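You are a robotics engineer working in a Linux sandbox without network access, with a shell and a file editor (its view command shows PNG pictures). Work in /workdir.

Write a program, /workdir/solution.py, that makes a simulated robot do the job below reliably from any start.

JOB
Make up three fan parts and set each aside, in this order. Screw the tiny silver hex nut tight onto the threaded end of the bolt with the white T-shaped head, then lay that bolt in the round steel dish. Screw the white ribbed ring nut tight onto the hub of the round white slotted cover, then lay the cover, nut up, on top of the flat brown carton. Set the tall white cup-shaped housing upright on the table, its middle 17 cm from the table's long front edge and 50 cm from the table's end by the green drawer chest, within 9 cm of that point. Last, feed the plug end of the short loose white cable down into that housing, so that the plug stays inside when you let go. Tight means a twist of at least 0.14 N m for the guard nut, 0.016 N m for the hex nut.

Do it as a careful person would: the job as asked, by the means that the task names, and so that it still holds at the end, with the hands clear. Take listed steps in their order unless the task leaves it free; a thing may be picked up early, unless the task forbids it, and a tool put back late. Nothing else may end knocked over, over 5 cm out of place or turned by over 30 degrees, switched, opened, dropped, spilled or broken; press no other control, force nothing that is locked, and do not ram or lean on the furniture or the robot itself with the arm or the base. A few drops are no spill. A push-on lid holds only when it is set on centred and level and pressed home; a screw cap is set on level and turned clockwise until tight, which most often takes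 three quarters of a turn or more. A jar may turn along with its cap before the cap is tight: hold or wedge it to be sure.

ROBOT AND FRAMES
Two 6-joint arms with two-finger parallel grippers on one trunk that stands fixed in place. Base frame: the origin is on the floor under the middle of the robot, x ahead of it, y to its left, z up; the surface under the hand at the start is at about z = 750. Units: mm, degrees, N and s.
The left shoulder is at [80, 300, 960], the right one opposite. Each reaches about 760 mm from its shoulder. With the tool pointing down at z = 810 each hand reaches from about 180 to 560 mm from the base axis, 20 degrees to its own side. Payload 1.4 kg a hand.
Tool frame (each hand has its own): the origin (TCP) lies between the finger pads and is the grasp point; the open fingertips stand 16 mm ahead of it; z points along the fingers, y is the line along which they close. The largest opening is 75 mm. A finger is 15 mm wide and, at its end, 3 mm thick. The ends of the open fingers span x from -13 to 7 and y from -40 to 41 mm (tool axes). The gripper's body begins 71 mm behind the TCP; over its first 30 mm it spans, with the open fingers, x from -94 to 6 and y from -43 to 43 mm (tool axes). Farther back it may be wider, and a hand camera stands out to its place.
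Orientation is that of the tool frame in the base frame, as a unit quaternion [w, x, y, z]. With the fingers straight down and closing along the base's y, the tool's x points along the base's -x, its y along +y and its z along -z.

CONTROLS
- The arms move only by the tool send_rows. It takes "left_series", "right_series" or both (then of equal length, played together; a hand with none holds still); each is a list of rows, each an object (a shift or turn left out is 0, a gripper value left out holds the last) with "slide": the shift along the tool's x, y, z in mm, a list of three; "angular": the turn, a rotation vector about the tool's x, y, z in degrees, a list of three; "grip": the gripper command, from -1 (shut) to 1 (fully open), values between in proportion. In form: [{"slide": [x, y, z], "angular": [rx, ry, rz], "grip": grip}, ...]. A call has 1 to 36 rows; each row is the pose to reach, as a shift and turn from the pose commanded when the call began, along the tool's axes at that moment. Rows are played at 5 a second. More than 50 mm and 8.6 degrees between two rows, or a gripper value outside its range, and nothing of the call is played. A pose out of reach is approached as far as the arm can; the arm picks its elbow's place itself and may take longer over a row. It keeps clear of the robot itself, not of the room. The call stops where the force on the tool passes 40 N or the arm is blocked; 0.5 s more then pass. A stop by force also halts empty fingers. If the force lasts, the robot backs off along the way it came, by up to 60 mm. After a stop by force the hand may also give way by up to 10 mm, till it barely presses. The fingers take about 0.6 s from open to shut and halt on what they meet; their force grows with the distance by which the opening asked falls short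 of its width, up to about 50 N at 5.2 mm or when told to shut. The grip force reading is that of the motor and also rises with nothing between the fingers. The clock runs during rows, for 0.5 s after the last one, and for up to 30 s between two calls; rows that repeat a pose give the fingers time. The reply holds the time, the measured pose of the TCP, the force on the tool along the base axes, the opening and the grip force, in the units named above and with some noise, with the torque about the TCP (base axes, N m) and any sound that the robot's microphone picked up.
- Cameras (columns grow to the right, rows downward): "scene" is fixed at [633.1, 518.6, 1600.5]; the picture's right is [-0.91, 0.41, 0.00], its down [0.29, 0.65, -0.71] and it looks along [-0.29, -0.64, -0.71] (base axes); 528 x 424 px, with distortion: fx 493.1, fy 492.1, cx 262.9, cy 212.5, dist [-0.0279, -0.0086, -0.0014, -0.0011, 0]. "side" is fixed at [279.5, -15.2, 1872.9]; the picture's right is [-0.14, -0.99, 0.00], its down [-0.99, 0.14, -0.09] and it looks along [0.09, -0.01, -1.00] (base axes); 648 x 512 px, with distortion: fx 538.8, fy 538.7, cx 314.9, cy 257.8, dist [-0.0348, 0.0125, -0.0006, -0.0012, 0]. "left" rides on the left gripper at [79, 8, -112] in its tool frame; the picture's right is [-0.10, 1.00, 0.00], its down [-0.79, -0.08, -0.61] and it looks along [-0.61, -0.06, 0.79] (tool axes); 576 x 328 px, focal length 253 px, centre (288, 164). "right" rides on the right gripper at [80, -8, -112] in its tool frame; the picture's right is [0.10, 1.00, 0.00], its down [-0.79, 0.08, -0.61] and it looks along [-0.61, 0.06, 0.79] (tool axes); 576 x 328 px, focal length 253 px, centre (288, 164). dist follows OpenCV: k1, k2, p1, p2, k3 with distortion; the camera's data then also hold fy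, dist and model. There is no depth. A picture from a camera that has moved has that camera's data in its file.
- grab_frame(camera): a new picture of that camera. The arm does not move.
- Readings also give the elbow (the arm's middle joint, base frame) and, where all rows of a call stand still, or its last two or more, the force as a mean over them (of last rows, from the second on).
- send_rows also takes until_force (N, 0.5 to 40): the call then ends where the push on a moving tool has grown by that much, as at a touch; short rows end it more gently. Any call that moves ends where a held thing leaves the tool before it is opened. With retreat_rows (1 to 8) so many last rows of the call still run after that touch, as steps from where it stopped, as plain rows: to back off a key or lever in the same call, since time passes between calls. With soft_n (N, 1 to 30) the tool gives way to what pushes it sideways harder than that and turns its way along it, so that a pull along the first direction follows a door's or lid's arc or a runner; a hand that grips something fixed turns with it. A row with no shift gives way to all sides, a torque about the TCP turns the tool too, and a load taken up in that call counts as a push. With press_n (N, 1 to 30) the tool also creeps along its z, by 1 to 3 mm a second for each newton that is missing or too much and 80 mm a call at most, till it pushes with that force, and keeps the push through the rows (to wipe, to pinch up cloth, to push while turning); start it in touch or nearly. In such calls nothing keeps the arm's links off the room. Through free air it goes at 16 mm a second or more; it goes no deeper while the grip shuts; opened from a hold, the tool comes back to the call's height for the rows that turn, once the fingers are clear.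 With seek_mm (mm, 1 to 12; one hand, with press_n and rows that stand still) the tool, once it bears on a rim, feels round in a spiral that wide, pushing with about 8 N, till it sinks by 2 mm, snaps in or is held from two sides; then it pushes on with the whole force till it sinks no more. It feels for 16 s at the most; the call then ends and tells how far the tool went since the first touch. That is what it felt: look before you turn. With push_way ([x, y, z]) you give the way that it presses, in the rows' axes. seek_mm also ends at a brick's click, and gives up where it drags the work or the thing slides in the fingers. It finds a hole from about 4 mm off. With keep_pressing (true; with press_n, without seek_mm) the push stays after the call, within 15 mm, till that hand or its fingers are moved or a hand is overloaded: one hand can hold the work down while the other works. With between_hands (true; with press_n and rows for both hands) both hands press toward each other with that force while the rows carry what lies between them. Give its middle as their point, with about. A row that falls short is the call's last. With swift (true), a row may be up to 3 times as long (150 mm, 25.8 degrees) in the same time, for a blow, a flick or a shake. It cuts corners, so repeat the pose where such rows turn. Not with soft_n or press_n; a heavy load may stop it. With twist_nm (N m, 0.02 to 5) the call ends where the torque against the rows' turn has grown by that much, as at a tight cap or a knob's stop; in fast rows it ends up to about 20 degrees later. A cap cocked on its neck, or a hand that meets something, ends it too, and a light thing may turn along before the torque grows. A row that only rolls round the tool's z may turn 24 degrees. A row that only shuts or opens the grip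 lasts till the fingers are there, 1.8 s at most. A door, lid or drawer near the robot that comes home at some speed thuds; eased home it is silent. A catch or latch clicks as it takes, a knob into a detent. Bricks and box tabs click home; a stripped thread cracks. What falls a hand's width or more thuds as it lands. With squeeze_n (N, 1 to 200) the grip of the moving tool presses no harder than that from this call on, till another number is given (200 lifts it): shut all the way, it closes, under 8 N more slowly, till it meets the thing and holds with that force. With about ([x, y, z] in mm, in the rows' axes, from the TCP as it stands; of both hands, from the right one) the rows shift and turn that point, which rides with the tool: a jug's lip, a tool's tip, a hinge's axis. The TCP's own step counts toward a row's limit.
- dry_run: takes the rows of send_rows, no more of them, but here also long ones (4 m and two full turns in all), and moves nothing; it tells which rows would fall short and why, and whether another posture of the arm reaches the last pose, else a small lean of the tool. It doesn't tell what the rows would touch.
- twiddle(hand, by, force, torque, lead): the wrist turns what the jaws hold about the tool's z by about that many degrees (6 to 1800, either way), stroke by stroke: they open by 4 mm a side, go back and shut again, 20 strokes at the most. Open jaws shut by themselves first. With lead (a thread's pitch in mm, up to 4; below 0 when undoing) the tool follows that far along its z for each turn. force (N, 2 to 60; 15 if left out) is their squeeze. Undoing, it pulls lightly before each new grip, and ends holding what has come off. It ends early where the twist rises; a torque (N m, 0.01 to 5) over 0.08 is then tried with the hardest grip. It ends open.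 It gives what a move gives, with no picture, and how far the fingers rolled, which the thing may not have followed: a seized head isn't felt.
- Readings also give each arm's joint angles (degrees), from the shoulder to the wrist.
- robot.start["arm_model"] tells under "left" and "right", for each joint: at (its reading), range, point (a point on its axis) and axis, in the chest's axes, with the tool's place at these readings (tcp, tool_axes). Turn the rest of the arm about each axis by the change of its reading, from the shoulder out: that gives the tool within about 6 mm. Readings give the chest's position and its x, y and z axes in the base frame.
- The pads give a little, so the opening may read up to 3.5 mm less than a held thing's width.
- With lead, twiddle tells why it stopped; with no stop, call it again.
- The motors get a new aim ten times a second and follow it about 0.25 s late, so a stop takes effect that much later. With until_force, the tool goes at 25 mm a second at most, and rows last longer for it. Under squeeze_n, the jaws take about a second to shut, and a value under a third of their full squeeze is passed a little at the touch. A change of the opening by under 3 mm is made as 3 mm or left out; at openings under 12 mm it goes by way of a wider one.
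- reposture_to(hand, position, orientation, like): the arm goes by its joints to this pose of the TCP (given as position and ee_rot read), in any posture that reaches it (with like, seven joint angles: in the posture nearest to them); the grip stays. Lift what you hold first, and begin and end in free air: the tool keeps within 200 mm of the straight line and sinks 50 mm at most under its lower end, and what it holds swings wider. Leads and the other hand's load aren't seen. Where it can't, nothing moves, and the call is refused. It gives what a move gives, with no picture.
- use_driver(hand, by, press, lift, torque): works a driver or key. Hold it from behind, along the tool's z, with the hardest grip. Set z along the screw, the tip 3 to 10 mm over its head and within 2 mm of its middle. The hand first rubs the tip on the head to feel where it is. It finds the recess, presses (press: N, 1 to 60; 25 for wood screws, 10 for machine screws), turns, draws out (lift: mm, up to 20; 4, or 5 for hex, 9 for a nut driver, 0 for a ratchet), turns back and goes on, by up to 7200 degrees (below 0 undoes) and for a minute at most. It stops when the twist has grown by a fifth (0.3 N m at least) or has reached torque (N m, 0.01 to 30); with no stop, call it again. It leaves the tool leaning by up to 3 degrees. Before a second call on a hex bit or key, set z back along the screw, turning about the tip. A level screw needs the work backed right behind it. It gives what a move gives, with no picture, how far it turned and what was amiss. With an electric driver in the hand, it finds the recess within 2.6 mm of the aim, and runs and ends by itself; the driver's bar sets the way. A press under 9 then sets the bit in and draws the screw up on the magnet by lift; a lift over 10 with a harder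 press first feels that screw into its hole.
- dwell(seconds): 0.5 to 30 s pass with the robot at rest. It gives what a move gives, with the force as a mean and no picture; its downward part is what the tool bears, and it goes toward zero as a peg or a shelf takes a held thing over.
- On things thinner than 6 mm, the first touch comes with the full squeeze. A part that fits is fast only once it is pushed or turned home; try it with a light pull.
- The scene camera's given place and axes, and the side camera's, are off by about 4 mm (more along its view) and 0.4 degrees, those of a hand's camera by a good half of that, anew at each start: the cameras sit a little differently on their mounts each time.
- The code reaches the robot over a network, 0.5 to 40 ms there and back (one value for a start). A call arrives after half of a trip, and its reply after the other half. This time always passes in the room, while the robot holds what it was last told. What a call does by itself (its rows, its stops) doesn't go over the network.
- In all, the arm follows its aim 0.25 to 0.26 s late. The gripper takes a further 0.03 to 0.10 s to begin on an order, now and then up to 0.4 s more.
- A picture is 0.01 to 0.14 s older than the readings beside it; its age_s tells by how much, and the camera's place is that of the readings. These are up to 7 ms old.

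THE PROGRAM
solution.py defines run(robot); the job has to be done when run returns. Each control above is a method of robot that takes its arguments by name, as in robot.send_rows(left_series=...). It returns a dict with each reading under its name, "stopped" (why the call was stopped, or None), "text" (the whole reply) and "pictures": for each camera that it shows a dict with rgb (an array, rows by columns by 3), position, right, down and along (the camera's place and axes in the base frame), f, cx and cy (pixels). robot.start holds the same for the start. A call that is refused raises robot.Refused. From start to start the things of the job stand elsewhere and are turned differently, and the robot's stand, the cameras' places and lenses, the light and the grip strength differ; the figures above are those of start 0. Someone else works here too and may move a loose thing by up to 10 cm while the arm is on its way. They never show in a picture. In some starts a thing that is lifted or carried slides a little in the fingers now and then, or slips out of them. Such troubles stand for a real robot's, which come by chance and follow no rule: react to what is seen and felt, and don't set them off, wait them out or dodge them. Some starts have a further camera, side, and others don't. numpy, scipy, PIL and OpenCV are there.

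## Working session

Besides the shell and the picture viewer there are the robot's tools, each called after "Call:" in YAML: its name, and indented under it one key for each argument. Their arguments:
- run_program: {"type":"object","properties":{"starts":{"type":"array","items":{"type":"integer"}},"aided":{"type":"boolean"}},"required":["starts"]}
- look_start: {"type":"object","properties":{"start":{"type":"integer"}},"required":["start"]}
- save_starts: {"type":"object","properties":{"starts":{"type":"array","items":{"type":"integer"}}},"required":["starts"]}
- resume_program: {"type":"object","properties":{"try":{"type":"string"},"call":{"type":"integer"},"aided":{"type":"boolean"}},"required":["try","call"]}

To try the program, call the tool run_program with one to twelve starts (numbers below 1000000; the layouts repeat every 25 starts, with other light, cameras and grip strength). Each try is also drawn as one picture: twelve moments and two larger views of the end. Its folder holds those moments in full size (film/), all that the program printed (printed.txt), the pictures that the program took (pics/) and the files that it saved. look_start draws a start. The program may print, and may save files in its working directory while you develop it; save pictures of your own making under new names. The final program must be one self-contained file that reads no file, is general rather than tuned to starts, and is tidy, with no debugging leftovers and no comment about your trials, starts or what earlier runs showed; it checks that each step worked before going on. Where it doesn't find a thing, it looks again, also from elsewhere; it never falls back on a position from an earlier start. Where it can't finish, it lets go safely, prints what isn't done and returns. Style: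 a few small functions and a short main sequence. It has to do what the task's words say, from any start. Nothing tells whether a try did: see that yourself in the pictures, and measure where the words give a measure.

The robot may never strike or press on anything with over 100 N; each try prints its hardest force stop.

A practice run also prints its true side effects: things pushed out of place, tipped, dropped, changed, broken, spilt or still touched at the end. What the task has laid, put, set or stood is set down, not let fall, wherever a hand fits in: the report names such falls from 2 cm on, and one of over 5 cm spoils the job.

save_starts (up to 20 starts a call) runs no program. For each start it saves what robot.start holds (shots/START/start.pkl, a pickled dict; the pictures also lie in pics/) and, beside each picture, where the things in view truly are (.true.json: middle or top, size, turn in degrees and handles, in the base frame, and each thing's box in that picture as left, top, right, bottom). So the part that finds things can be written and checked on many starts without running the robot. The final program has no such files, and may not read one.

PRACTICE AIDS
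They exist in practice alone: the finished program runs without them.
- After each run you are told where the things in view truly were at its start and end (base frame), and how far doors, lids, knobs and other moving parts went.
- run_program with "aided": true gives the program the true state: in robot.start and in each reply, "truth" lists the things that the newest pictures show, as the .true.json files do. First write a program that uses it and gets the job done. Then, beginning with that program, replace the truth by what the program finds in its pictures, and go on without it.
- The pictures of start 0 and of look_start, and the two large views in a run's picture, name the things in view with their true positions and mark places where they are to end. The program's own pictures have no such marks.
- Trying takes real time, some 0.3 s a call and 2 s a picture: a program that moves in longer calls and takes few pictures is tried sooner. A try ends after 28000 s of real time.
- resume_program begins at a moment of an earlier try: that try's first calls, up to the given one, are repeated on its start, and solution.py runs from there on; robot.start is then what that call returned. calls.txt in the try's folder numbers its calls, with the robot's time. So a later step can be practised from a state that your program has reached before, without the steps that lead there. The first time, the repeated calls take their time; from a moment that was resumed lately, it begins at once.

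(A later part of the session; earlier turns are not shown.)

```bash
cd /workdir/dev; ls -la; wc -l *.py; cat core.py
```

```text
total 98292
drwxr-xr-x 2 agent agent     4096 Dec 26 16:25 .
drwxr-xr-x 8 agent agent     4096 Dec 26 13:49 ..
-rw-r--r-- 1 agent agent     1183 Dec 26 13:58 an1.py
-rw-r--r-- 1 agent agent     4382 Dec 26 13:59 an2.py
-rw-r--r-- 1 agent agent      747 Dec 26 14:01 an3.py
-rw-r--r-- 1 agent agent     3046 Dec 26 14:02 an4.py
-rw-r--r-- 1 agent agent      977 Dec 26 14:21 an5.py
-rw-r--r-- 1 agent agent   777998 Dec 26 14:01 anch.pkl
-rw-r--r-- 1 agent agent     1169 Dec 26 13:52 arm2.py
-rw-r--r-- 1 agent agent 25849819 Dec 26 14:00 ba_004_start0.pkl
-rw-r--r-- 1 agent agent 25813964 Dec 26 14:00 ba_004_start2.pkl
-rw-r--r-- 1 agent agent 25985469 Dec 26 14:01 ba_004_start5.pkl
-rw-r--r-- 1 agent agent     1897 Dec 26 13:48 base0.py
-rw-r--r-- 1 agent agent      333 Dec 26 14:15 build.py
-rw-r--r-- 1 agent agent  2187360 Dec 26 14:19 cal_007_start0.pkl
-rw-r--r-- 1 agent agent  2187360 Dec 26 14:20 cal_007_start19.pkl
-rw-r--r-- 1 agent agent  2187360 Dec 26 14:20 cal_007_start3.pkl
-rw-r--r-- 1 agent agent  2187360 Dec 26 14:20 cal_007_start34.pkl
-rw-r--r-- 1 agent agent  2187360 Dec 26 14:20 cal_007_start6.pkl
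-rw-r--r-- 1 agent agent  2187360 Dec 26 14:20 cal_007_start7.pkl
-rw-r--r-- 1 agent agent  2187941 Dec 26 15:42 cal_021_start0.pkl
-rw-r--r-- 1 agent agent  2187941 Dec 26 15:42 cal_021_start10.pkl
-rw-r--r-- 1 agent agent  2187941 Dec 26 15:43 cal_021_start23.pkl
-rw-r--r-- 1 agent agent  2187941 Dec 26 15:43 cal_021_start5.pkl
-rw-r--r-- 1 agent agent      599 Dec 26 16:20 calls.py
-rw-r--r-- 1 agent agent    23810 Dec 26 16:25 core.py
-rw-r--r-- 1 agent agent    19754 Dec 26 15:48 core_old.py
-rw-r--r-- 1 agent agent     1103 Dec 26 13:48 e1.py
-rw-r--r-- 1 agent agent     1090 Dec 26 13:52 e2.py
-rw-r--r-- 1 agent agent     1677 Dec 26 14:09 e3.py
-rw-r--r-- 1 agent agent     1657 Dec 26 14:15 e4.py
-rw-r--r-- 1 agent agent      733 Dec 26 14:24 e5.py
-rw-r--r-- 1 agent agent     2448 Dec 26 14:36 e6.py
-rw-r--r-- 1 agent agent      820 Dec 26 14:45 e7.py
-rw-r--r-- 1 agent agent     3455 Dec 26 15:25 e8.py
-rw-r--r-- 1 agent agent     3355 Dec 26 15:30 e9.py
-rw-r--r-- 1 agent agent      316 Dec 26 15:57 fake.py
-rw-r--r-- 1 agent agent    13393 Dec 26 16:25 job.py
-rw-r--r-- 1 agent agent     1236 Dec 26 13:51 kin.py
-rw-r--r-- 1 agent agent     4302 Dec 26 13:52 lib.py
-rw-r--r-- 1 agent agent      376 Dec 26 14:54 lr.sh
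-rw-r--r-- 1 agent agent    13594 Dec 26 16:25 move.py
-rw-r--r-- 1 agent agent     1321 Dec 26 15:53 off.py
-rw-r--r-- 1 agent agent     1224 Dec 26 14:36 pics.py
-rw-r--r-- 1 agent agent      875 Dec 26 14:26 plot.py
-rw-r--r-- 1 agent agent     8413 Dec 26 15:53 see.py
-rw-r--r-- 1 agent agent     3503 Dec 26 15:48 see_old.py
-rw-r--r-- 1 agent agent     1515 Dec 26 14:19 t1.py
-rw-r--r-- 1 agent agent     2524 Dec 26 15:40 t10.py
-rw-r--r-- 1 agent agent      816 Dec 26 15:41 t11.py
-rw-r--r-- 1 agent agent      295 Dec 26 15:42 t12.py
-rw-r--r-- 1 agent agent      386 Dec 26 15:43 t13.py
-rw-r--r-- 1 agent agent      683 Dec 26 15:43 t14.py
-rw-r--r-- 1 agent agent      802 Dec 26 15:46 t15.py
-rw-r--r-- 1 agent agent      768 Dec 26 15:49 t16.py
-rw-r--r-- 1 agent agent     1674 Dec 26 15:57 t17.py
-rw-r--r-- 1 agent agent      475 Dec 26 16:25 t18.py
-rw-r--r-- 1 agent agent      441 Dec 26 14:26 t2.py
-rw-r--r-- 1 agent agent      450 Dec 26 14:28 t3.py
-rw-r--r-- 1 agent agent      721 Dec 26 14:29 t4.py
-rw-r--r-- 1 agent agent      815 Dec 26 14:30 t5.py
-rw-r--r-- 1 agent agent      946 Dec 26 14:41 t6.py
-rw-r--r-- 1 agent agent     1407 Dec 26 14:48 t7.py
-rw-r--r-- 1 agent agent      573 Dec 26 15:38 t8.py
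-rw-r--r-- 1 agent agent      606 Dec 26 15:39 t9.py
-rw-r--r-- 1 agent agent     2173 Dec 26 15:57 wrap.py
-rw-r--r-- 1 agent agent     1382 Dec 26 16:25 x1.py
    20 an1.py
    76 an2.py
    16 an3.py
    51 an4.py
    16 an5.py
    25 arm2.py
    34 base0.py
     6 build.py
    10 calls.py
   490 core.py
   423 core_old.py
    20 e1.py
    22 e2.py
    33 e3.py
    29 e4.py
    16 e5.py
    48 e6.py
    16 e7.py
    58 e8.py
    61 e9.py
     6 fake.py
   286 job.py
    23 kin.py
    82 lib.py
   290 move.py
    24 off.py
    20 pics.py
    13 plot.py
   165 see.py
    75 see_old.py
    25 t1.py
    40 t10.py
    12 t11.py
     7 t12.py
     9 t13.py
    15 t14.py
    16 t15.py
     8 t16.py
    23 t17.py
     9 t18.py
    10 t2.py
    10 t3.py
    12 t4.py
    12 t5.py
    16 t6.py
    21 t7.py
    12 t8.py
    14 t9.py
    45 wrap.py
    19 x1.py
  2789 total
from collections import namedtuple
from itertools import combinations, islice, product

import cv2
import numpy as np
from scipy.optimize import least_squares
from scipy.spatial.transform import Rotation

TABLE = 750.0
UP = np.array([0.0, 0.0, 1.0])
JOINTS = [0, 1, 3, 4, 5, 6]


class Trouble(Exception):
    """A step did not work out."""


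class Unreachable(Trouble):
    """No arm gets there."""


# ---------------------------------------------------------------- poses

def turn(degrees):
    return cv2.Rodrigues(np.radians(np.asarray(degrees, float)))[0]


def turn_vector(matrix):
    return Rotation.from_matrix(matrix).as_rotvec(degrees=True)


def pose(position=(0, 0, 0), axes=np.eye(3)):
    matrix = np.eye(4)
    matrix[:3, :3], matrix[:3, 3] = axes, position
    return matrix


def small_pose(six):
    return pose(six[:3], turn(six[3:]))


def apply(frame, points):
    return np.asarray(points, float) @ frame[:3, :3].T + frame[:3, 3]


def gap(goal, now):
    """Shift (mm) and turn (degrees) from one pose to another, in base axes."""
    return np.r_[goal[:3, 3] - now[:3, 3], turn_vector(goal[:3, :3] @ now[:3, :3].T)]


def shifted(frame, by):
    return pose(by) @ frame


def heading(degrees):
    return np.array([np.cos(np.radians(degrees)), np.sin(np.radians(degrees)), 0.0])


def bearing(vector):
    return np.degrees(np.arctan2(vector[1], vector[0]))


def wrapped(degrees, period=360):
    return (degrees + period / 2) % period - period / 2


def downward(yaw, ahead=0.0, aside=0.0):
    """Tool axes with the camera looking along yaw and the fingers leaning ahead and to the left."""
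    return turn([0, 0, yaw]) @ turn([aside, -ahead, 0]) @ np.diag([-1.0, 1.0, -1.0])


inverse, norm = np.linalg.inv, np.linalg.norm


# ---------------------------------------------------------------- arms

class Arm:
    """One arm: its kinematics as read, their measured errors, and its moves (in true poses)."""

    # joint zeros, joint sag, base shift and tilt, tool shift and tilt
    ERROR_SPREAD = np.array([1, 1.5, 2, 4, 3, 4, .01, 1, 1, 2, 2, 1, 15, 15, 10, .4, .4, .01, 4, 4, 4, .4, .4, .01])
    USUAL_ERRORS = np.r_[np.zeros(6), 0, -.3, -.2, -1.7, -2.2, -.3, 0, 0, -5, 0, 0, 0, -1.7, .3, -1.9, 0, 0, 0]
    MARGIN = np.array([[6, -6], [6, -6], [34, -6], [6, -6], [6, -6], [4, -4]])  # to the joints' limits and a straight elbow
    WIGGLE = np.array([1, 1, -1, 1, 1, 1.0])
    # spheres (x, y, z, radius; tool axes) round the gripper's body and camera, and round its fingers
    BODY = np.array([[-22, 0, -100, 42], [-62, 0, -100, 42], [-44, 0, -160, 46], [79, 0, -112, 28], [35, 0, -130, 30.0]])
    FINGERS = np.array([[0, 25, 0, 17], [0, -25, 0, 17], [-20, 0, -42, 40.0]])

    def __init__(self, bench, name):
        robot = self.robot = bench.robot
        self.bench, self.name, self.side = bench, name, 1 if name == "left" else -1
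        model, chest = robot.start["arm_model"][name], np.array(robot.start["chest position"])
        self.zero, self.limits, self.axes = (np.array(model[key])[JOINTS] for key in ("at", "range", "axis"))
        self.axes /= norm(self.axes, axis=1, keepdims=True)
        self.points = np.array(model["point"])[JOINTS] + chest
        self.home = pose(model["tcp"] + chest, Rotation.from_matrix(np.transpose(model["tool_axes"])).as_matrix())
        self.errors, self.fixes, self.load, self.adrift = self.USUAL_ERRORS, [], None, False
        self.note(robot.start)
        self.aim = self.reading
        self.given_mount = inverse(self.reading) @ camera_pose(robot.start["pictures"][name])
        self.mount = self.given_mount

    def chain(self, angles):
        """The tool's pose, and each joint's axis and a point on it."""
        frame, axes, points = np.eye(4), [], []
        for axis, point, angle in zip(self.axes, self.points, angles - self.zero):
            axes.append(frame[:3, :3] @ axis)
            points.append(apply(frame, point))
            spin = turn(axis * angle)
            frame = frame @ pose(point - spin @ point, spin)
        return frame @ self.home, np.array(axes), np.array(points)

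    def true_pose(self, angles, errors=None):
        zeros, sag, base, tool = np.split(self.errors if errors is None else errors, 4)
        frame, axes, points = self.chain(angles)
        lever = np.cross(axes, apply(frame, [-35, 0, -120]) - points)[:, 2] / 300
        foot = pose(self.points[0])
        return foot @ small_pose(base) @ inverse(foot) @ self.chain(angles + zeros + sag * lever)[0] @ small_pose(tool)

    def outward(self, place):
        return bearing(place[:3, 3] - self.points[0])

    def solve(self, goal, seed=None, margin=1.0, as_read=False):
        """Joint angles for a pose, or None where it is out of reach."""
        angles = np.array([self.outward(goal), 40, 90, 30, 90, 0] if seed is None else seed)
        weights = np.array([1, 1, 1, 4, 4, 4.0])
        for _ in range(18):
            frame, axes, points = self.chain(angles)
            miss = gap(goal, frame if as_read else self.true_pose(angles)) * weights
            if abs(miss).max() < 0.03:
                return angles
            rates = np.c_[np.radians(np.cross(axes, frame[:3, 3] - points)), axes].T * weights[:, None]
            step = np.linalg.solve(rates.T @ rates + 0.02 * np.eye(6), rates.T @ miss)
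            angles = np.clip(angles + step * min(1, 25 / abs(step).max()), *(self.limits + margin * self.MARGIN).T)
        return None

    def note(self, reply):
        w, x, y, z = reply[self.name + "_ee_rot"]
        self.reading = pose(reply[self.name + "_position"], Rotation.from_quat([x, y, z, w]).as_matrix())
        self.angles = np.array(reply[self.name + "_joint angles"])[JOINTS]
        self.angles = self.angles_at(self.reading)
        self.opening, self.force, self.moment = (np.array(reply[self.name + key]) for key in ("_grip_width", "_ft_force", "_moment"))
        self.reply = reply  #DEV

    def angles_at(self, reading):
        angles = self.solve(reading, self.angles, margin=-0.5, as_read=True)
        return self.angles if angles is None else angles

    @property
    def tool(self):
        return self.true_pose(self.angles)

    @property
    def other(self):
        return self.bench.right if self is self.bench.left else self.bench.left

    def play(self, postures, openings=None, **options):
        """Send the joints through these postures, one a row."""
        for first in range(0, len(postures), 36):
            aims = [self.chain(angles)[0] for angles in postures[first:first + 36]]
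            steps = [inverse(self.aim) @ aim for aim in aims]
            rows = [{"slide": s[:3, 3].tolist(), "angular": turn_vector(s[:3, :3]).tolist()} for s in steps]
            if openings is not None:
                for row, opening in zip(rows, np.broadcast_to(openings, len(postures))[first:]):
                    row["grip"] = float(np.clip(opening / 37.5 - 1, -1, 1))
            reply = self.robot.send_rows(**{self.name + "_series": rows}, **options)
            for arm in self.bench.arms:
                arm.note(reply)
                if reply["stopped"]:
                    arm.aim, arm.adrift = arm.reading, True
            if reply["stopped"]:
                raise Trouble(reply["stopped"])
            self.aim = aims[-1]

    def between(self, start, end, pace=40.0):
        """Postures along a joint move, each within a row's reach of the one before."""
        count = 1
        while True:
            postures = np.linspace(start, end, count + 1)
            frames = [self.chain(angles)[0] for angles in postures]
            steps = np.array([gap(a, b) for a, b in zip(frames, frames[1:])])
            excess = max(norm(steps[:, :3], axis=1).max() / pace, norm(steps[:, 3:], axis=1).max() / 8)
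            if excess <= 1:
                return list(postures[1:])
            count = max(count + 1, int(count * excess))

    def reach(self, goal, seed=None):
        angles = self.solve(goal, seed, margin=0.35)
        if angles is None:
            raise Trouble(f"the {self.name} arm can't reach {goal[:3, 3].round()}")
        return angles

    def line(self, goal, pace=30.0, about=(0, 0, 0)):
        """Postures that take a point of the tool along a straight line, from the present aim to the goal."""
        postures, offset = [self.angles_at(self.aim)], pose(about)
        start = self.true_pose(postures[0]) @ offset
        way = gap(goal @ offset, start)
        count = int(max(norm(way[:3]) / pace, norm(way[3:]) / 6)) + 1
        for part in np.arange(1, count + 1) / count:
            frame = pose(start[:3, 3] + part * way[:3], turn(part * way[3:]) @ start[:3, :3])
            postures.append(self.reach(frame @ inverse(offset), postures[-1]))
        return postures[1:]

    def trace(self, frames):
        postures = [self.angles_at(self.aim)]
        for frame in frames:
            postures.append(self.reach(frame, postures[-1]))
        return postures[1:]

    def glide(self, goal, pace=30.0, opening=None, **options):
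        postures = self.line(goal, pace)
        self.play(postures + postures[-1:] * 2, opening, **options)

    def grip(self, opening, **options):
        self.play([self.angles_at(self.aim)] * 5, opening, **options)

    def settle(self, goal, tolerance=1.5, tries=4):
        """Come to rest at a pose nearby. Returns how far off the tool is."""
        angles = self.reach(goal)
        for _ in range(tries):
            self.play(self.between(self.angles_at(self.aim), angles, 15) + self.wiggle(angles))
            miss = norm(gap(goal, self.tool)[:3])
            if miss < tolerance:
                break
        return miss

    def wiggle(self, angles, size=1.2, rows=12):
        """A fading to and fro about a posture, which leaves the joints' friction at rest in its middle."""
        return [angles + self.WIGGLE * size * (1 - k / rows) * (-1) ** k for k in range(rows + 1)]

    def spheres(self, angles, whole=True):
        """Spheres that stand for the arm; if whole, also for its fingers and what they hold."""
        hand = np.vstack([self.BODY, self.FINGERS, *([self.load.bulk] if self.load else [])]) if whole else self.BODY
        forearm = np.linspace(*self.chain(angles)[2][2:4], 5)
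        return np.vstack([np.c_[apply(self.true_pose(angles), hand[:, :3]), hand[:, 3]], np.c_[forearm, [42] * 5]])

    def clearance(self, angles, whole=True):
        spheres = self.spheres(angles, whole)
        return (self.bench.room(spheres[:, :3]) - spheres[:, 3]).min()

    def travel(self, goal, opening=None):
        """Go to a pose by the joints, with the arm raised on the way as far as it takes to clear everything."""
        start, end = self.angles_at(self.aim), self.reach(goal)
        others = self.other.spheres(self.other.angles)
        def room(angles):
            own = self.spheres(angles)[:, None]
            return min(self.clearance(angles), (norm(own[..., :3] - others[:, :3], axis=2) - own[..., 3] - others[:, 3]).min())
        enough, routes = min(30, room(start) - 3, room(end) - 3), []
        for rise, fall in ((0, 0), (8, 8), (16, 0), (0, 16), (16, 16), (26, 26), (38, 38)):
            stations = [start, start - [0, rise, 0, 0, 0, 0], end - [0, fall, 0, 0, 0, 0], end]
            route = [angles for a, b in zip(stations, stations[1:]) for angles in self.between(a, b)]
            routes.append((min(map(room, route)), route))
            if routes[-1][0] > enough:
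                break
        least, route = max(routes, key=lambda entry: entry[0])
        if least < enough: log('tight route', self.name, least, enough)  #DEV
        self.play(route + [end] * 2, opening)
        if self.adrift:
            self.anchor()

    def anchor(self):
        """After a stop the robot's commanded pose is not known; set it anew."""
        x, y, z, w = Rotation.from_matrix(self.aim[:3, :3]).as_quat()
        self.note(self.robot.reposture_to(hand=self.name, position=self.aim[:3, 3].tolist(), orientation=[w, x, y, z],
                                          like=np.insert(self.angles, 2, 0).tolist()))
        self.adrift = False

    def fit_errors(self):
        """Fit the errors to the camera poses that were measured, trusting the newest most."""
        def misfit(errors):
            misses = np.array([gap(seen, self.true_pose(angles, errors) @ self.mount) for angles, seen in self.fixes])
            misses[-1] *= 4
            return np.r_[(misses / SLACK).ravel(), (errors - self.USUAL_ERRORS) / self.ERROR_SPREAD]
        self.errors = least_squares(misfit, self.errors, x_scale=self.ERROR_SPREAD, max_nfev=4).x


# ---------------------------------------------------------------- pictures

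def camera_pose(picture):
    axes = np.transpose([picture["right"], picture["down"], picture["along"]])
    return pose(picture["position"], Rotation.from_matrix(axes).as_matrix())


def picture_layers(rgb, clear):
    """Maps of a picture in which one sort of thing stands out."""
    shade, palest = np.log(rgb.mean(2, dtype=np.float32) + 10), np.float32(rgb.min(2))
    colour = np.log(cv2.GaussianBlur(np.float32(rgb), (0, 0), 0.7) + 10)
    white = np.clip((palest / np.percentile(palest[clear], 30) - 1) / 2, 0, 1)
    ridges = cv2.dilate(cv2.morphologyEx(shade, cv2.MORPH_TOPHAT, np.ones((5, 5))), np.ones((2, 2)))
    holes = cv2.GaussianBlur(cv2.morphologyEx(shade, cv2.MORPH_BLACKHAT, np.ones((9, 9))), (0, 0), 2)
    layers = {"shade": shade, "white": white, "ridges": np.minimum(ridges / 0.35, 1),
              "slots": np.minimum(holes / 0.2, 1) * cv2.GaussianBlur(white, (0, 0), 3),
              "brown": np.clip(colour @ [1.5, 0, -1.5], 0, 1), "green": colour @ [-0.75, 1, -0.25]}
    return {name: np.float32(layer) for name, layer in layers.items()}


class View:
    """A picture of a hand camera, with the best known pose of that camera."""

    # corners of a finger in tool axes, y counted from its gripping face
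    FINGER = np.array([[7, 0, 16], [7, 3, 16], [-3, 0, 16], [7, 21, -45], [7, 25, -62], [7, 0, -62], [-50, 0, -35.0]])

    def __init__(self, arm):
        picture = arm.robot.grab_frame(camera=arm.name)["pictures"][arm.name]
        self.arm, self.rgb = arm, np.asarray(picture["rgb"], np.uint8)
        self.focal, self.centre = picture["f"], np.array([picture["cx"], picture["cy"]]) - 0.5
        self.angles = arm.angles_at(camera_pose(picture) @ inverse(arm.given_mount))
        self.camera = arm.true_pose(self.angles) @ arm.mount
        self.clear = np.ones(self.rgb.shape[:2], np.uint8)
        self.clear[240:] = 0
        fingers = [(self.FINGER + [0, arm.opening / 2, 0]) * [1, side, 1] for side in (1, -1)]
        for corners in fingers + ([arm.load.bulk[:, :3]] if arm.load and arm.load.kind is not HOUSING else []):
            outline = cv2.convexHull(np.int32(np.clip(self.pixels(corners, arm.mount), -999, 999).round()))
            cv2.fillConvexPoly(self.clear, outline, 0)
            cv2.polylines(self.clear, [outline], True, 0, 5)
        self.layers = picture_layers(self.rgb, self.clear > 0)

    def pixels(self, points, camera=None):
        local = apply(inverse(self.camera if camera is None else camera), points)
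        return self.centre + self.focal * local[..., :2] / np.maximum(local[..., 2:], 1e-3)

    def rays(self, pixels):
        """Directions of pixels in the camera's axes."""
        flat = (np.asarray(pixels) - self.centre) / self.focal
        return np.concatenate([flat, np.ones_like(flat[..., :1])], -1)

    def sample(self, points, layer, steepness=0.5):
        """What a layer of the picture shows at a grid of points, and which of them it shows well."""
        places = np.float32(np.clip(self.pixels(points), -99, 9999))
        values = cv2.remap(self.layers[layer], places, None, cv2.INTER_LINEAR)
        offsets = self.camera[:3, 3] - points
        steep = offsets[..., 2] > steepness * norm(offsets, axis=-1)
        on_table = points[..., 0] > self.arm.bench.front + 3
        return values, (cv2.remap(self.clear, places, None, cv2.INTER_NEAREST) > 0) & steep & on_table


def meet_level(cameras, rays, height=TABLE):
    """Where rays (in camera axes) meet a level plane."""
    rays = np.einsum("...ij,...j->...i", cameras[..., :3, :3], rays)
    return cameras[..., :3, 3] + rays * (height - cameras[..., 2:3, 3]) / rays[..., 2:]


def level_grid(centre, half, step, height=TABLE):
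    """Points of a level raster: columns run along x, rows along y."""
    xs, ys = (np.arange(-h, h + step / 2, step) + c for c, h in zip(centre, np.broadcast_to(half, 2)))
    return np.dstack([*np.meshgrid(xs, ys), np.full((len(ys), len(xs)), height)])


def on_grid(grid, cells):
    """The points at (column, row) cells of a raster."""
    cells = np.asarray(cells, float)
    return grid[0, 0] + cells[..., :1] * (grid[0, 1] - grid[0, 0]) + cells[..., 1:] * (grid[1, 0] - grid[0, 0])


def peak(scores):
    """The best score, and its (column, row) to a fraction of a cell."""
    _, best, _, (x, y) = cv2.minMaxLoc(scores)
    if not (0 < x < scores.shape[1] - 1 and 0 < y < scores.shape[0] - 1):
        return best, np.array([x, y], float)
    before, after = scores[[y, y - 1], [x - 1, x]], scores[[y, y + 1], [x + 1, x]]
    return best, [x, y] + (after - before) / (2 * (2 * best - before - after) + 1e-9)


# ---------------------------------------------------------------- calibration on the table's grain

GRAIN_GRID = level_grid((500, -50), (340, 500), 1.25)


def grain(view):
    """The fine mottling of the bare table seen from above, and where it is seen."""
    shade, seen = view.sample(GRAIN_GRID, "shade")
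    if seen.sum() < 500:
        return np.zeros_like(shade), np.zeros_like(seen)
    bright = seen & (shade > np.percentile(shade[seen], 35) + 0.5)
    seen &= cv2.dilate(np.uint8(bright), np.ones((9, 9))) == 0
    weight = np.float32(seen)
    fine, coarse = (cv2.GaussianBlur(shade * weight, (0, 0), s) / (cv2.GaussianBlur(weight, (0, 0), s) + 1e-4) for s in (1.1, 5))
    return np.clip(fine - coarse, -0.06, 0.06) * weight, seen


def match_grain(first, second, search, half=18, spacing=26):
    """Points of the table that show the same grain in two top views."""
    cover = [cv2.blur(np.float32(seen), (2 * half + 1,) * 2) for _, seen in (first, second)]
    pairs = []
    for y, x in np.argwhere(((cover[0] > 0.8) & (cover[1] > 0.6))[::spacing, ::spacing]) * spacing:
        if min(x, y) < half or y + half >= len(cover[0]) or x + half >= len(cover[0].T):
            continue
        left, top = max(0, x - half - search), max(0, y - half - search)
        area = second[0][top:y + half + search + 1, left:x + half + search + 1]
        patch = first[0][y - half:y + half + 1, x - half:x + half + 1]
        score, cell = peak(cv2.matchTemplate(area, patch, cv2.TM_CCOEFF_NORMED))
        if score > 0.45:
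            pairs.append([(x, y), cell + (left + half, top + half)])
    pairs = np.float32(pairs).reshape(-1, 2, 2)
    agree = np.zeros(len(pairs), bool)
    if len(pairs) >= 6:
        fit, votes = cv2.estimateAffine2D(pairs[:, 0].copy(), pairs[:, 1].copy(), ransacReprojThreshold=1 + search / 20)
        if fit is not None and votes.sum() >= 6 and abs(fit[:, :2] - np.eye(2)).max() < 0.3:
            agree = votes.ravel() > 0
    return on_grid(GRAIN_GRID, pairs[agree, 0]), on_grid(GRAIN_GRID, pairs[agree, 1])


def robust_fit(misfit, start, data, scale, rounds=8):
    """Least squares in which the first `data` misfits count less the farther they are beyond `scale`."""
    values = np.array(start, float)
    for count in range(rounds):
        misses = misfit(values)
        if count % 4 == 0:
            rates = np.transpose([misfit(values + step) - misses for step in np.eye(len(values)) * 1e-3]) / 1e-3
        weights = np.ones(len(misses))
        weights[:data] = 1 / (1 + (misses[:data] / max(scale, 3 * np.median(abs(misses[:data])))) ** 2)
        values -= np.linalg.solve(rates.T * weights @ rates, rates.T @ (weights * misses))
    return values


SLACK = np.array([0.7, 0.7, 0.7, 0.15, 0.15, 0.15])


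def calibrate(arms, views):
    """Find the arms' errors that make all views agree on the table's grain. Returns a map of that grain."""
    def cameras(values):
        errors = dict(zip(arms, Arm.USUAL_ERRORS + values[:48].reshape(2, -1) * Arm.ERROR_SPREAD))
        return np.array([view.arm.true_pose(view.angles, errors[view.arm]) @ view.arm.mount @ small_pose(slack * SLACK)
                         for view, slack in zip(views, values[48:].reshape(-1, 6))])

    def misfit(values):
        points = meet_level(cameras(values)[owners], rays)
        return np.r_[(points[0] - points[1])[:, :2].ravel() / 0.5, values]

    values = np.zeros(48 + 6 * len(views))
    for search in (45, 10, 4):
        grains, owners, rays = [grain(view) for view in views], [], []
        for pair in combinations(range(len(views)), 2):
            points = match_grain(grains[pair[0]], grains[pair[1]], search, spacing=36)
            owners += [pair] * len(points[0])
            rays += zip(*(views[k].rays(views[k].pixels(p)) for k, p in zip(pair, points)))
        if len(owners) < 100:
            raise Trouble("the table shows too little grain to calibrate on")
        owners, rays = np.transpose(owners), np.swapaxes(rays, 0, 1)
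        values = robust_fit(misfit, values, 2 * owners.shape[1], 1.0)
        for view, camera in zip(views, cameras(values)):
            view.camera = camera
    for arm, errors in zip(arms, values[:48].reshape(2, -1)):
        arm.errors = Arm.USUAL_ERRORS + errors * Arm.ERROR_SPREAD
        arm.fixes = [(view.angles, view.camera) for view in views if view.arm is arm]
    shades, seen = np.swapaxes([grain(view) for view in views], 0, 1)
    return np.float32(shades.sum(0) / np.maximum(seen.sum(0), 1)), seen.any(0)


def located_view(arm):
    """A new picture; the table's grain in it corrects its camera pose and the errors of the arm."""
    view = View(arm)
    for search in (8, 3):
        seen, known = match_grain(grain(view), arm.bench.grain, search, half=14, spacing=14)
        if len(seen) < 12:
            log('not located')  #DEV
            return view
        rays, start = view.rays(view.pixels(seen)), view.camera
        def misfit(six):
            return np.r_[(meet_level(start @ small_pose(six), rays) - known)[:, :2].ravel() / 0.4, six / SLACK / 3]
        view.camera = start @ small_pose(robust_fit(misfit, np.zeros(6), 2 * len(seen), 1.0))
    log('located', len(seen), gap(view.camera, arm.true_pose(view.angles) @ arm.mount))  #DEV
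    arm.fixes.append((view.angles, view.camera))
    arm.fit_errors()
    return view


def fingertip(view, corner):
    """The pixel of a dark finger's tip against a bright background."""
    expected = view.pixels(corner, view.arm.mount)
    patch = cv2.resize(cv2.getRectSubPix(np.exp(view.layers["shade"]), (24, 24), tuple(expected)), None, fx=8, fy=8, interpolation=cv2.INTER_CUBIC)
    dark, bright = np.percentile(patch, [3, 90])
    rows, columns = np.nonzero(patch < (dark + bright) / 2)
    return expected + (np.array([columns[rows < rows.min() + 12].mean(), rows.min()]) + 0.5) / 8 - 12


def sight_fingers(arm):
    """Find where the camera truly sits on the hand, from the fingertips seen against the wall."""
    corners, pixels = [], []
    for opening in (75, 50, 25):
        arm.grip(opening)
        view = View(arm)
        for side in (1, -1):
            corners.append([6.5, side * (arm.opening / 2 + 1.75), 16])
            pixels.append(fingertip(view, corners[-1]))
    def misfit(shift):
        return np.r_[(view.pixels(corners, pose(shift) @ arm.given_mount) - pixels).ravel() / 0.5, shift / 2.5]
    shift = robust_fit(misfit, np.zeros(3), 12, 2.0)
    arm.mount = pose(shift) @ arm.given_mount
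    arm.grip(75)
```

```bash
cd /workdir/dev; cat see.py
```

```text
# ---------------------------------------------------------------- finding things

def band(value, low, high):
    return (low < value) & (value < high)


def bolt_shape(x, y, radius, angle):
    head = (abs(y) < 16.5) & band(x + 0.15 * abs(y), -4.5, 7.5)
    return np.maximum(head, 0.6 * ((abs(y) < 2.7) & band(x, 0, 37)))


def hex_nut_shape(x, y, radius, angle):
    return 0.8 * ((radius > 2.6) & (radius * np.cos(np.radians((angle + 30) % 60 - 30)) < 5))


def ring_nut_shape(x, y, radius, angle):
    ribs = band(radius, 13.5, 23.5) & (radius * abs(np.sin(np.radians((angle + 22.5) % 45 - 22.5))) < 1.2)
    return np.maximum(band(radius, 13.5, 18) | ribs, 0.5 * band(radius, 13.5, 23))


def cover_shape(x, y, radius, angle):
    return band(radius, 22, 47) + 0.6 * band(radius, 47, 58) + 0.5 * (radius <= 22)


def dish_shape(x, y, radius, angle):
    return 0.5 * (radius < 59) + 0.15 * band(radius, 55, 59)


def housing_shape(x, y, radius, angle):
    return 0.7 * (abs(np.where(abs(angle) < 25, x - 63.5, radius - 58)) < 2)


def carton_shape(x, y, radius, angle):
    return 0.5 * ((abs(x) < 135) & (abs(y) < 75))


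def plug_shape(x, y, radius, angle):
    return (abs(y) < np.interp(x, [-19, -18, -11, -10, 10, 16], [-1, 4, 4, 5.5, 5.5, 2])) * np.where(x < -10, 0.6, 1)


def nut_face_shape(x, y, radius, angle):
    return 0.5 * band(radius, 3.0, 4.5)


# A shape is drawn in the level plane at `height`, `half` a side wide, and repeats every `period` degrees.
# A thing's bulk is a box with rounded corners: half length, half width, radius, top.
Kind = namedtuple("Kind", "name shape layer height half step period least bulk")
BOLT = Kind("bolt", bolt_shape, "white", 761, 42, 1.0, 360, 0.55, (0, 0, 20, 762))
HEX_NUT = Kind("hex nut", hex_nut_shape, "white", 754.7, 12, 0.5, 60, 0.65, (0, 0, 6, 755))
RING_NUT = Kind("ring nut", ring_nut_shape, "white", 763.5, 32, 1.0, 45, 0.6, (0, 0, 25, 764))
COVER = Kind("cover", cover_shape, "slots", 762, 75, 1.5, 1, 0.7, (0, 0, 70, 782))
DISH = Kind("dish", dish_shape, "white", 768, 72, 2.0, 1, 0.6, (0, 0, 59, 770))
HOUSING = Kind("housing", housing_shape, "ridges", 898, 72, 1.5, 360, 0.3, (0, 0, 66, 912))
CARTON = Kind("carton", carton_shape, "brown", 800, 160, 4.0, 180, 0.6, (135, 75, 0, 800))
PLUG = Kind("plug", plug_shape, "white", 754, 30, 1.0, 360, 0.87, (0, 0, 20, 756))
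NUT_FACE = Kind("hex nut's face", nut_face_shape, "shade", 755, 5.5, 0.25, 1, 0.2, None)

WORK_AREA = (490, -60), (330, 500)


def top_view(views, grid, layer):
    """What most of the views show at the points of a raster, and which points any of them shows."""
    samples = [view.sample(grid, layer, 0.3 if grid[0, 0, 2] > 790 else 0.45) for view in views]
    counts = np.sum([seen for _, seen in samples], 0)
    ordered = np.sort([np.where(seen, values, np.inf) for values, seen in samples], 0)
    middle = np.take_along_axis(ordered, np.maximum(counts - 1, 0)[None] // 2, 0)[0]
    return np.float32(np.where(counts > 0, middle, 0)), np.float32(counts > 0)


def template(kind, yaw, step):
    cells = np.ceil(kind.half / step)
    fine = (np.arange(6 * cells + 3) - 3 * cells - 1) * step / 3
    x, y, _ = np.moveaxis(np.dstack([*np.meshgrid(fine, fine), np.zeros((len(fine),) * 2)]) @ turn([0, 0, yaw]), 2, 0)
    shade = np.float32(kind.shape(x, y, np.hypot(x, y), np.degrees(np.arctan2(y, x))))
    return cv2.GaussianBlur(shade, (0, 0), np.clip(2.1 / step, 1.5, 5))[1::3, 1::3].copy()


def best_match(kind, views, centre, half, step, yaws):
    """Score, yaw and place of the best likeness to a shape, counting only what the views show."""
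    grid = level_grid(centre[:2], np.add(half, kind.half), step, kind.height)
    image, seen = top_view(views, grid, kind.layer)
    def sums(values, pattern):
        return cv2.matchTemplate(values, pattern, cv2.TM_CCORR)
    window = np.ones_like(template(kind, 0, step))
    count = np.maximum(sums(seen, window), 1)
    mean = sums(image, window) / count
    spread = np.maximum(sums(image ** 2, window) - count * mean ** 2, 1e-4 * window.size)
    matches = []
    for yaw in yaws:
        pattern = template(kind, yaw, step)
        total, energy = sums(seen, pattern), sums(seen, pattern ** 2)
        common, own = sums(image, pattern) - mean * total, np.maximum(energy - total ** 2 / count, 1e-2)
        shown = np.minimum(count / window.size, energy / (pattern ** 2).sum())
        score, cell = peak(common / np.sqrt(own * spread) * np.clip(common / own / 0.3, 0, 1) * np.minimum(shown / 0.7, 1))
        matches.append((score, yaw, on_grid(grid, cell + len(pattern) // 2)))
    return max(matches, key=lambda match: match[0])


def find(kind, views, centre=WORK_AREA[0], half=WORK_AREA[1]):
    """The pose of a thing that lies in this part of the table, or None."""
    _, yaw, place = best_match(kind, views, centre, half, kind.step, np.arange(0, kind.period, 10))
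    yaws = yaw + np.arange(-9, 10, 1.5) if kind.period > 1 else [0]
    score, yaw, place = best_match(kind, views, place, 4 * kind.step, kind.step / 2, yaws)
    log(kind.name, place, yaw, round(score, 2))  #DEV
    return pose(place, turn([0, 0, yaw])) if score > kind.least else None


def table_corner(views):
    """The x of the table's front edge and the y of its end by the drawer chest."""
    def edge(grid, layer, sign, limit):
        image, seen = top_view(views, grid, layer)
        rise = np.clip(sign * (image[:, 3:] - image[:, :-3]), -limit, limit) * seen[:, 3:] * seen[:, :-3]
        return on_grid(grid, [np.convolve(rise.mean(0), [1, 2, 1], "same").argmax() + 1.5, 0])
    front = edge(level_grid((280, -50), (170, 350), 2), "white", -1, 0.3)[0]
    end = edge(level_grid((front + 160, 490), (140, 170), 2).swapaxes(0, 1).copy(), "green", 1, 0.04)[1]
    return front, end


def follow_cable(views, plug, front):
    """Points of the cable, 5 mm apart, from the plug to its other end or to the table's edge."""
    grid = level_grid(plug[:2, 3], 230, 1, TABLE + 2)
    image = cv2.GaussianBlur(top_view(views, grid, "white")[0], (0, 0), 1)
    def shade(points):
        return cv2.remap(image, np.float32(points - grid[0, 0])[None, :, :2].copy(), None, cv2.INTER_LINEAR).mean()
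    def strength(start, way):
        points, aside = start + np.outer([2, 4, 6, 8, 10], heading(way)), 5 * heading(way + 90)
        return shade(points) - (shade(points + aside) + shade(points - aside)) / 2
    points, way = [apply(plug, [15, 0, -2])], bearing(plug[:3, 0])
    while len(points) < 40 and points[-1][0] > front + 12:
        best, way = max((strength(points[-1], way + bend), way + bend) for bend in range(-24, 25, 3))
        if best < 0.12:
            break
        points.append(points[-1] + 5 * heading(way))
    return np.array(points)


def shank_pixels(view, ends):
    """Where a picture shows the two ends of the bolt's shank, which stands out by its greenish sheen."""
    expected = view.pixels(ends)
    corner = np.int32(expected.mean(0)) - 50
    green = cv2.getRectSubPix(view.layers["green"], (101, 101), (corner + 50.0).tolist())
    pixels = np.dstack(np.mgrid[:101, :101][::-1]) + corner
    radii = 2.75 * view.focal / norm(ends - view.camera[:3, 3], axis=1)
    def rod(four):
        a, b = four.reshape(2, 2)
        part = np.clip((pixels - a) @ (b - a) / norm(b - a) ** 2, 0, 1)
        outside = norm(pixels - a - part[..., None] * (b - a), axis=-1) - np.interp(part, [0, 1], radii)
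        return np.float32(np.clip(0.5 - outside / 2.5, 0, 1))
    score, cell = peak(cv2.matchTemplate(green, rod(expected)[28:-28, 36:-36], cv2.TM_CCOEFF_NORMED))
    if score < 0.5:
        raise Trouble("the bolt's shank is not to be seen")
    start = (expected + cell - (36, 28)).ravel()
    near = cv2.dilate(rod(start), np.ones((9, 9))) > 0
    def misfit(four):
        shade = rod(four)[near]
        return np.polyval(np.polyfit(shade, green[near], 1), shade) - green[near]
    return least_squares(misfit, start, diff_step=1e-4).x.reshape(2, 2)


def crossing(views, pixels, weights):
    """The point nearest to the rays of these pixels."""
    rays = np.array([view.camera[:3, :3] @ view.rays(pixel) for view, pixel in zip(views, pixels)])
    rays /= norm(rays, axis=1, keepdims=True)
    across = (np.eye(3) - rays[:, :, None] * rays[:, None]) * np.reshape(weights, (-1, 1, 1))
    return np.linalg.solve(across.sum(0), np.einsum("nij,nj->i", across, [view.camera[:3, 3] for view in views]))
```

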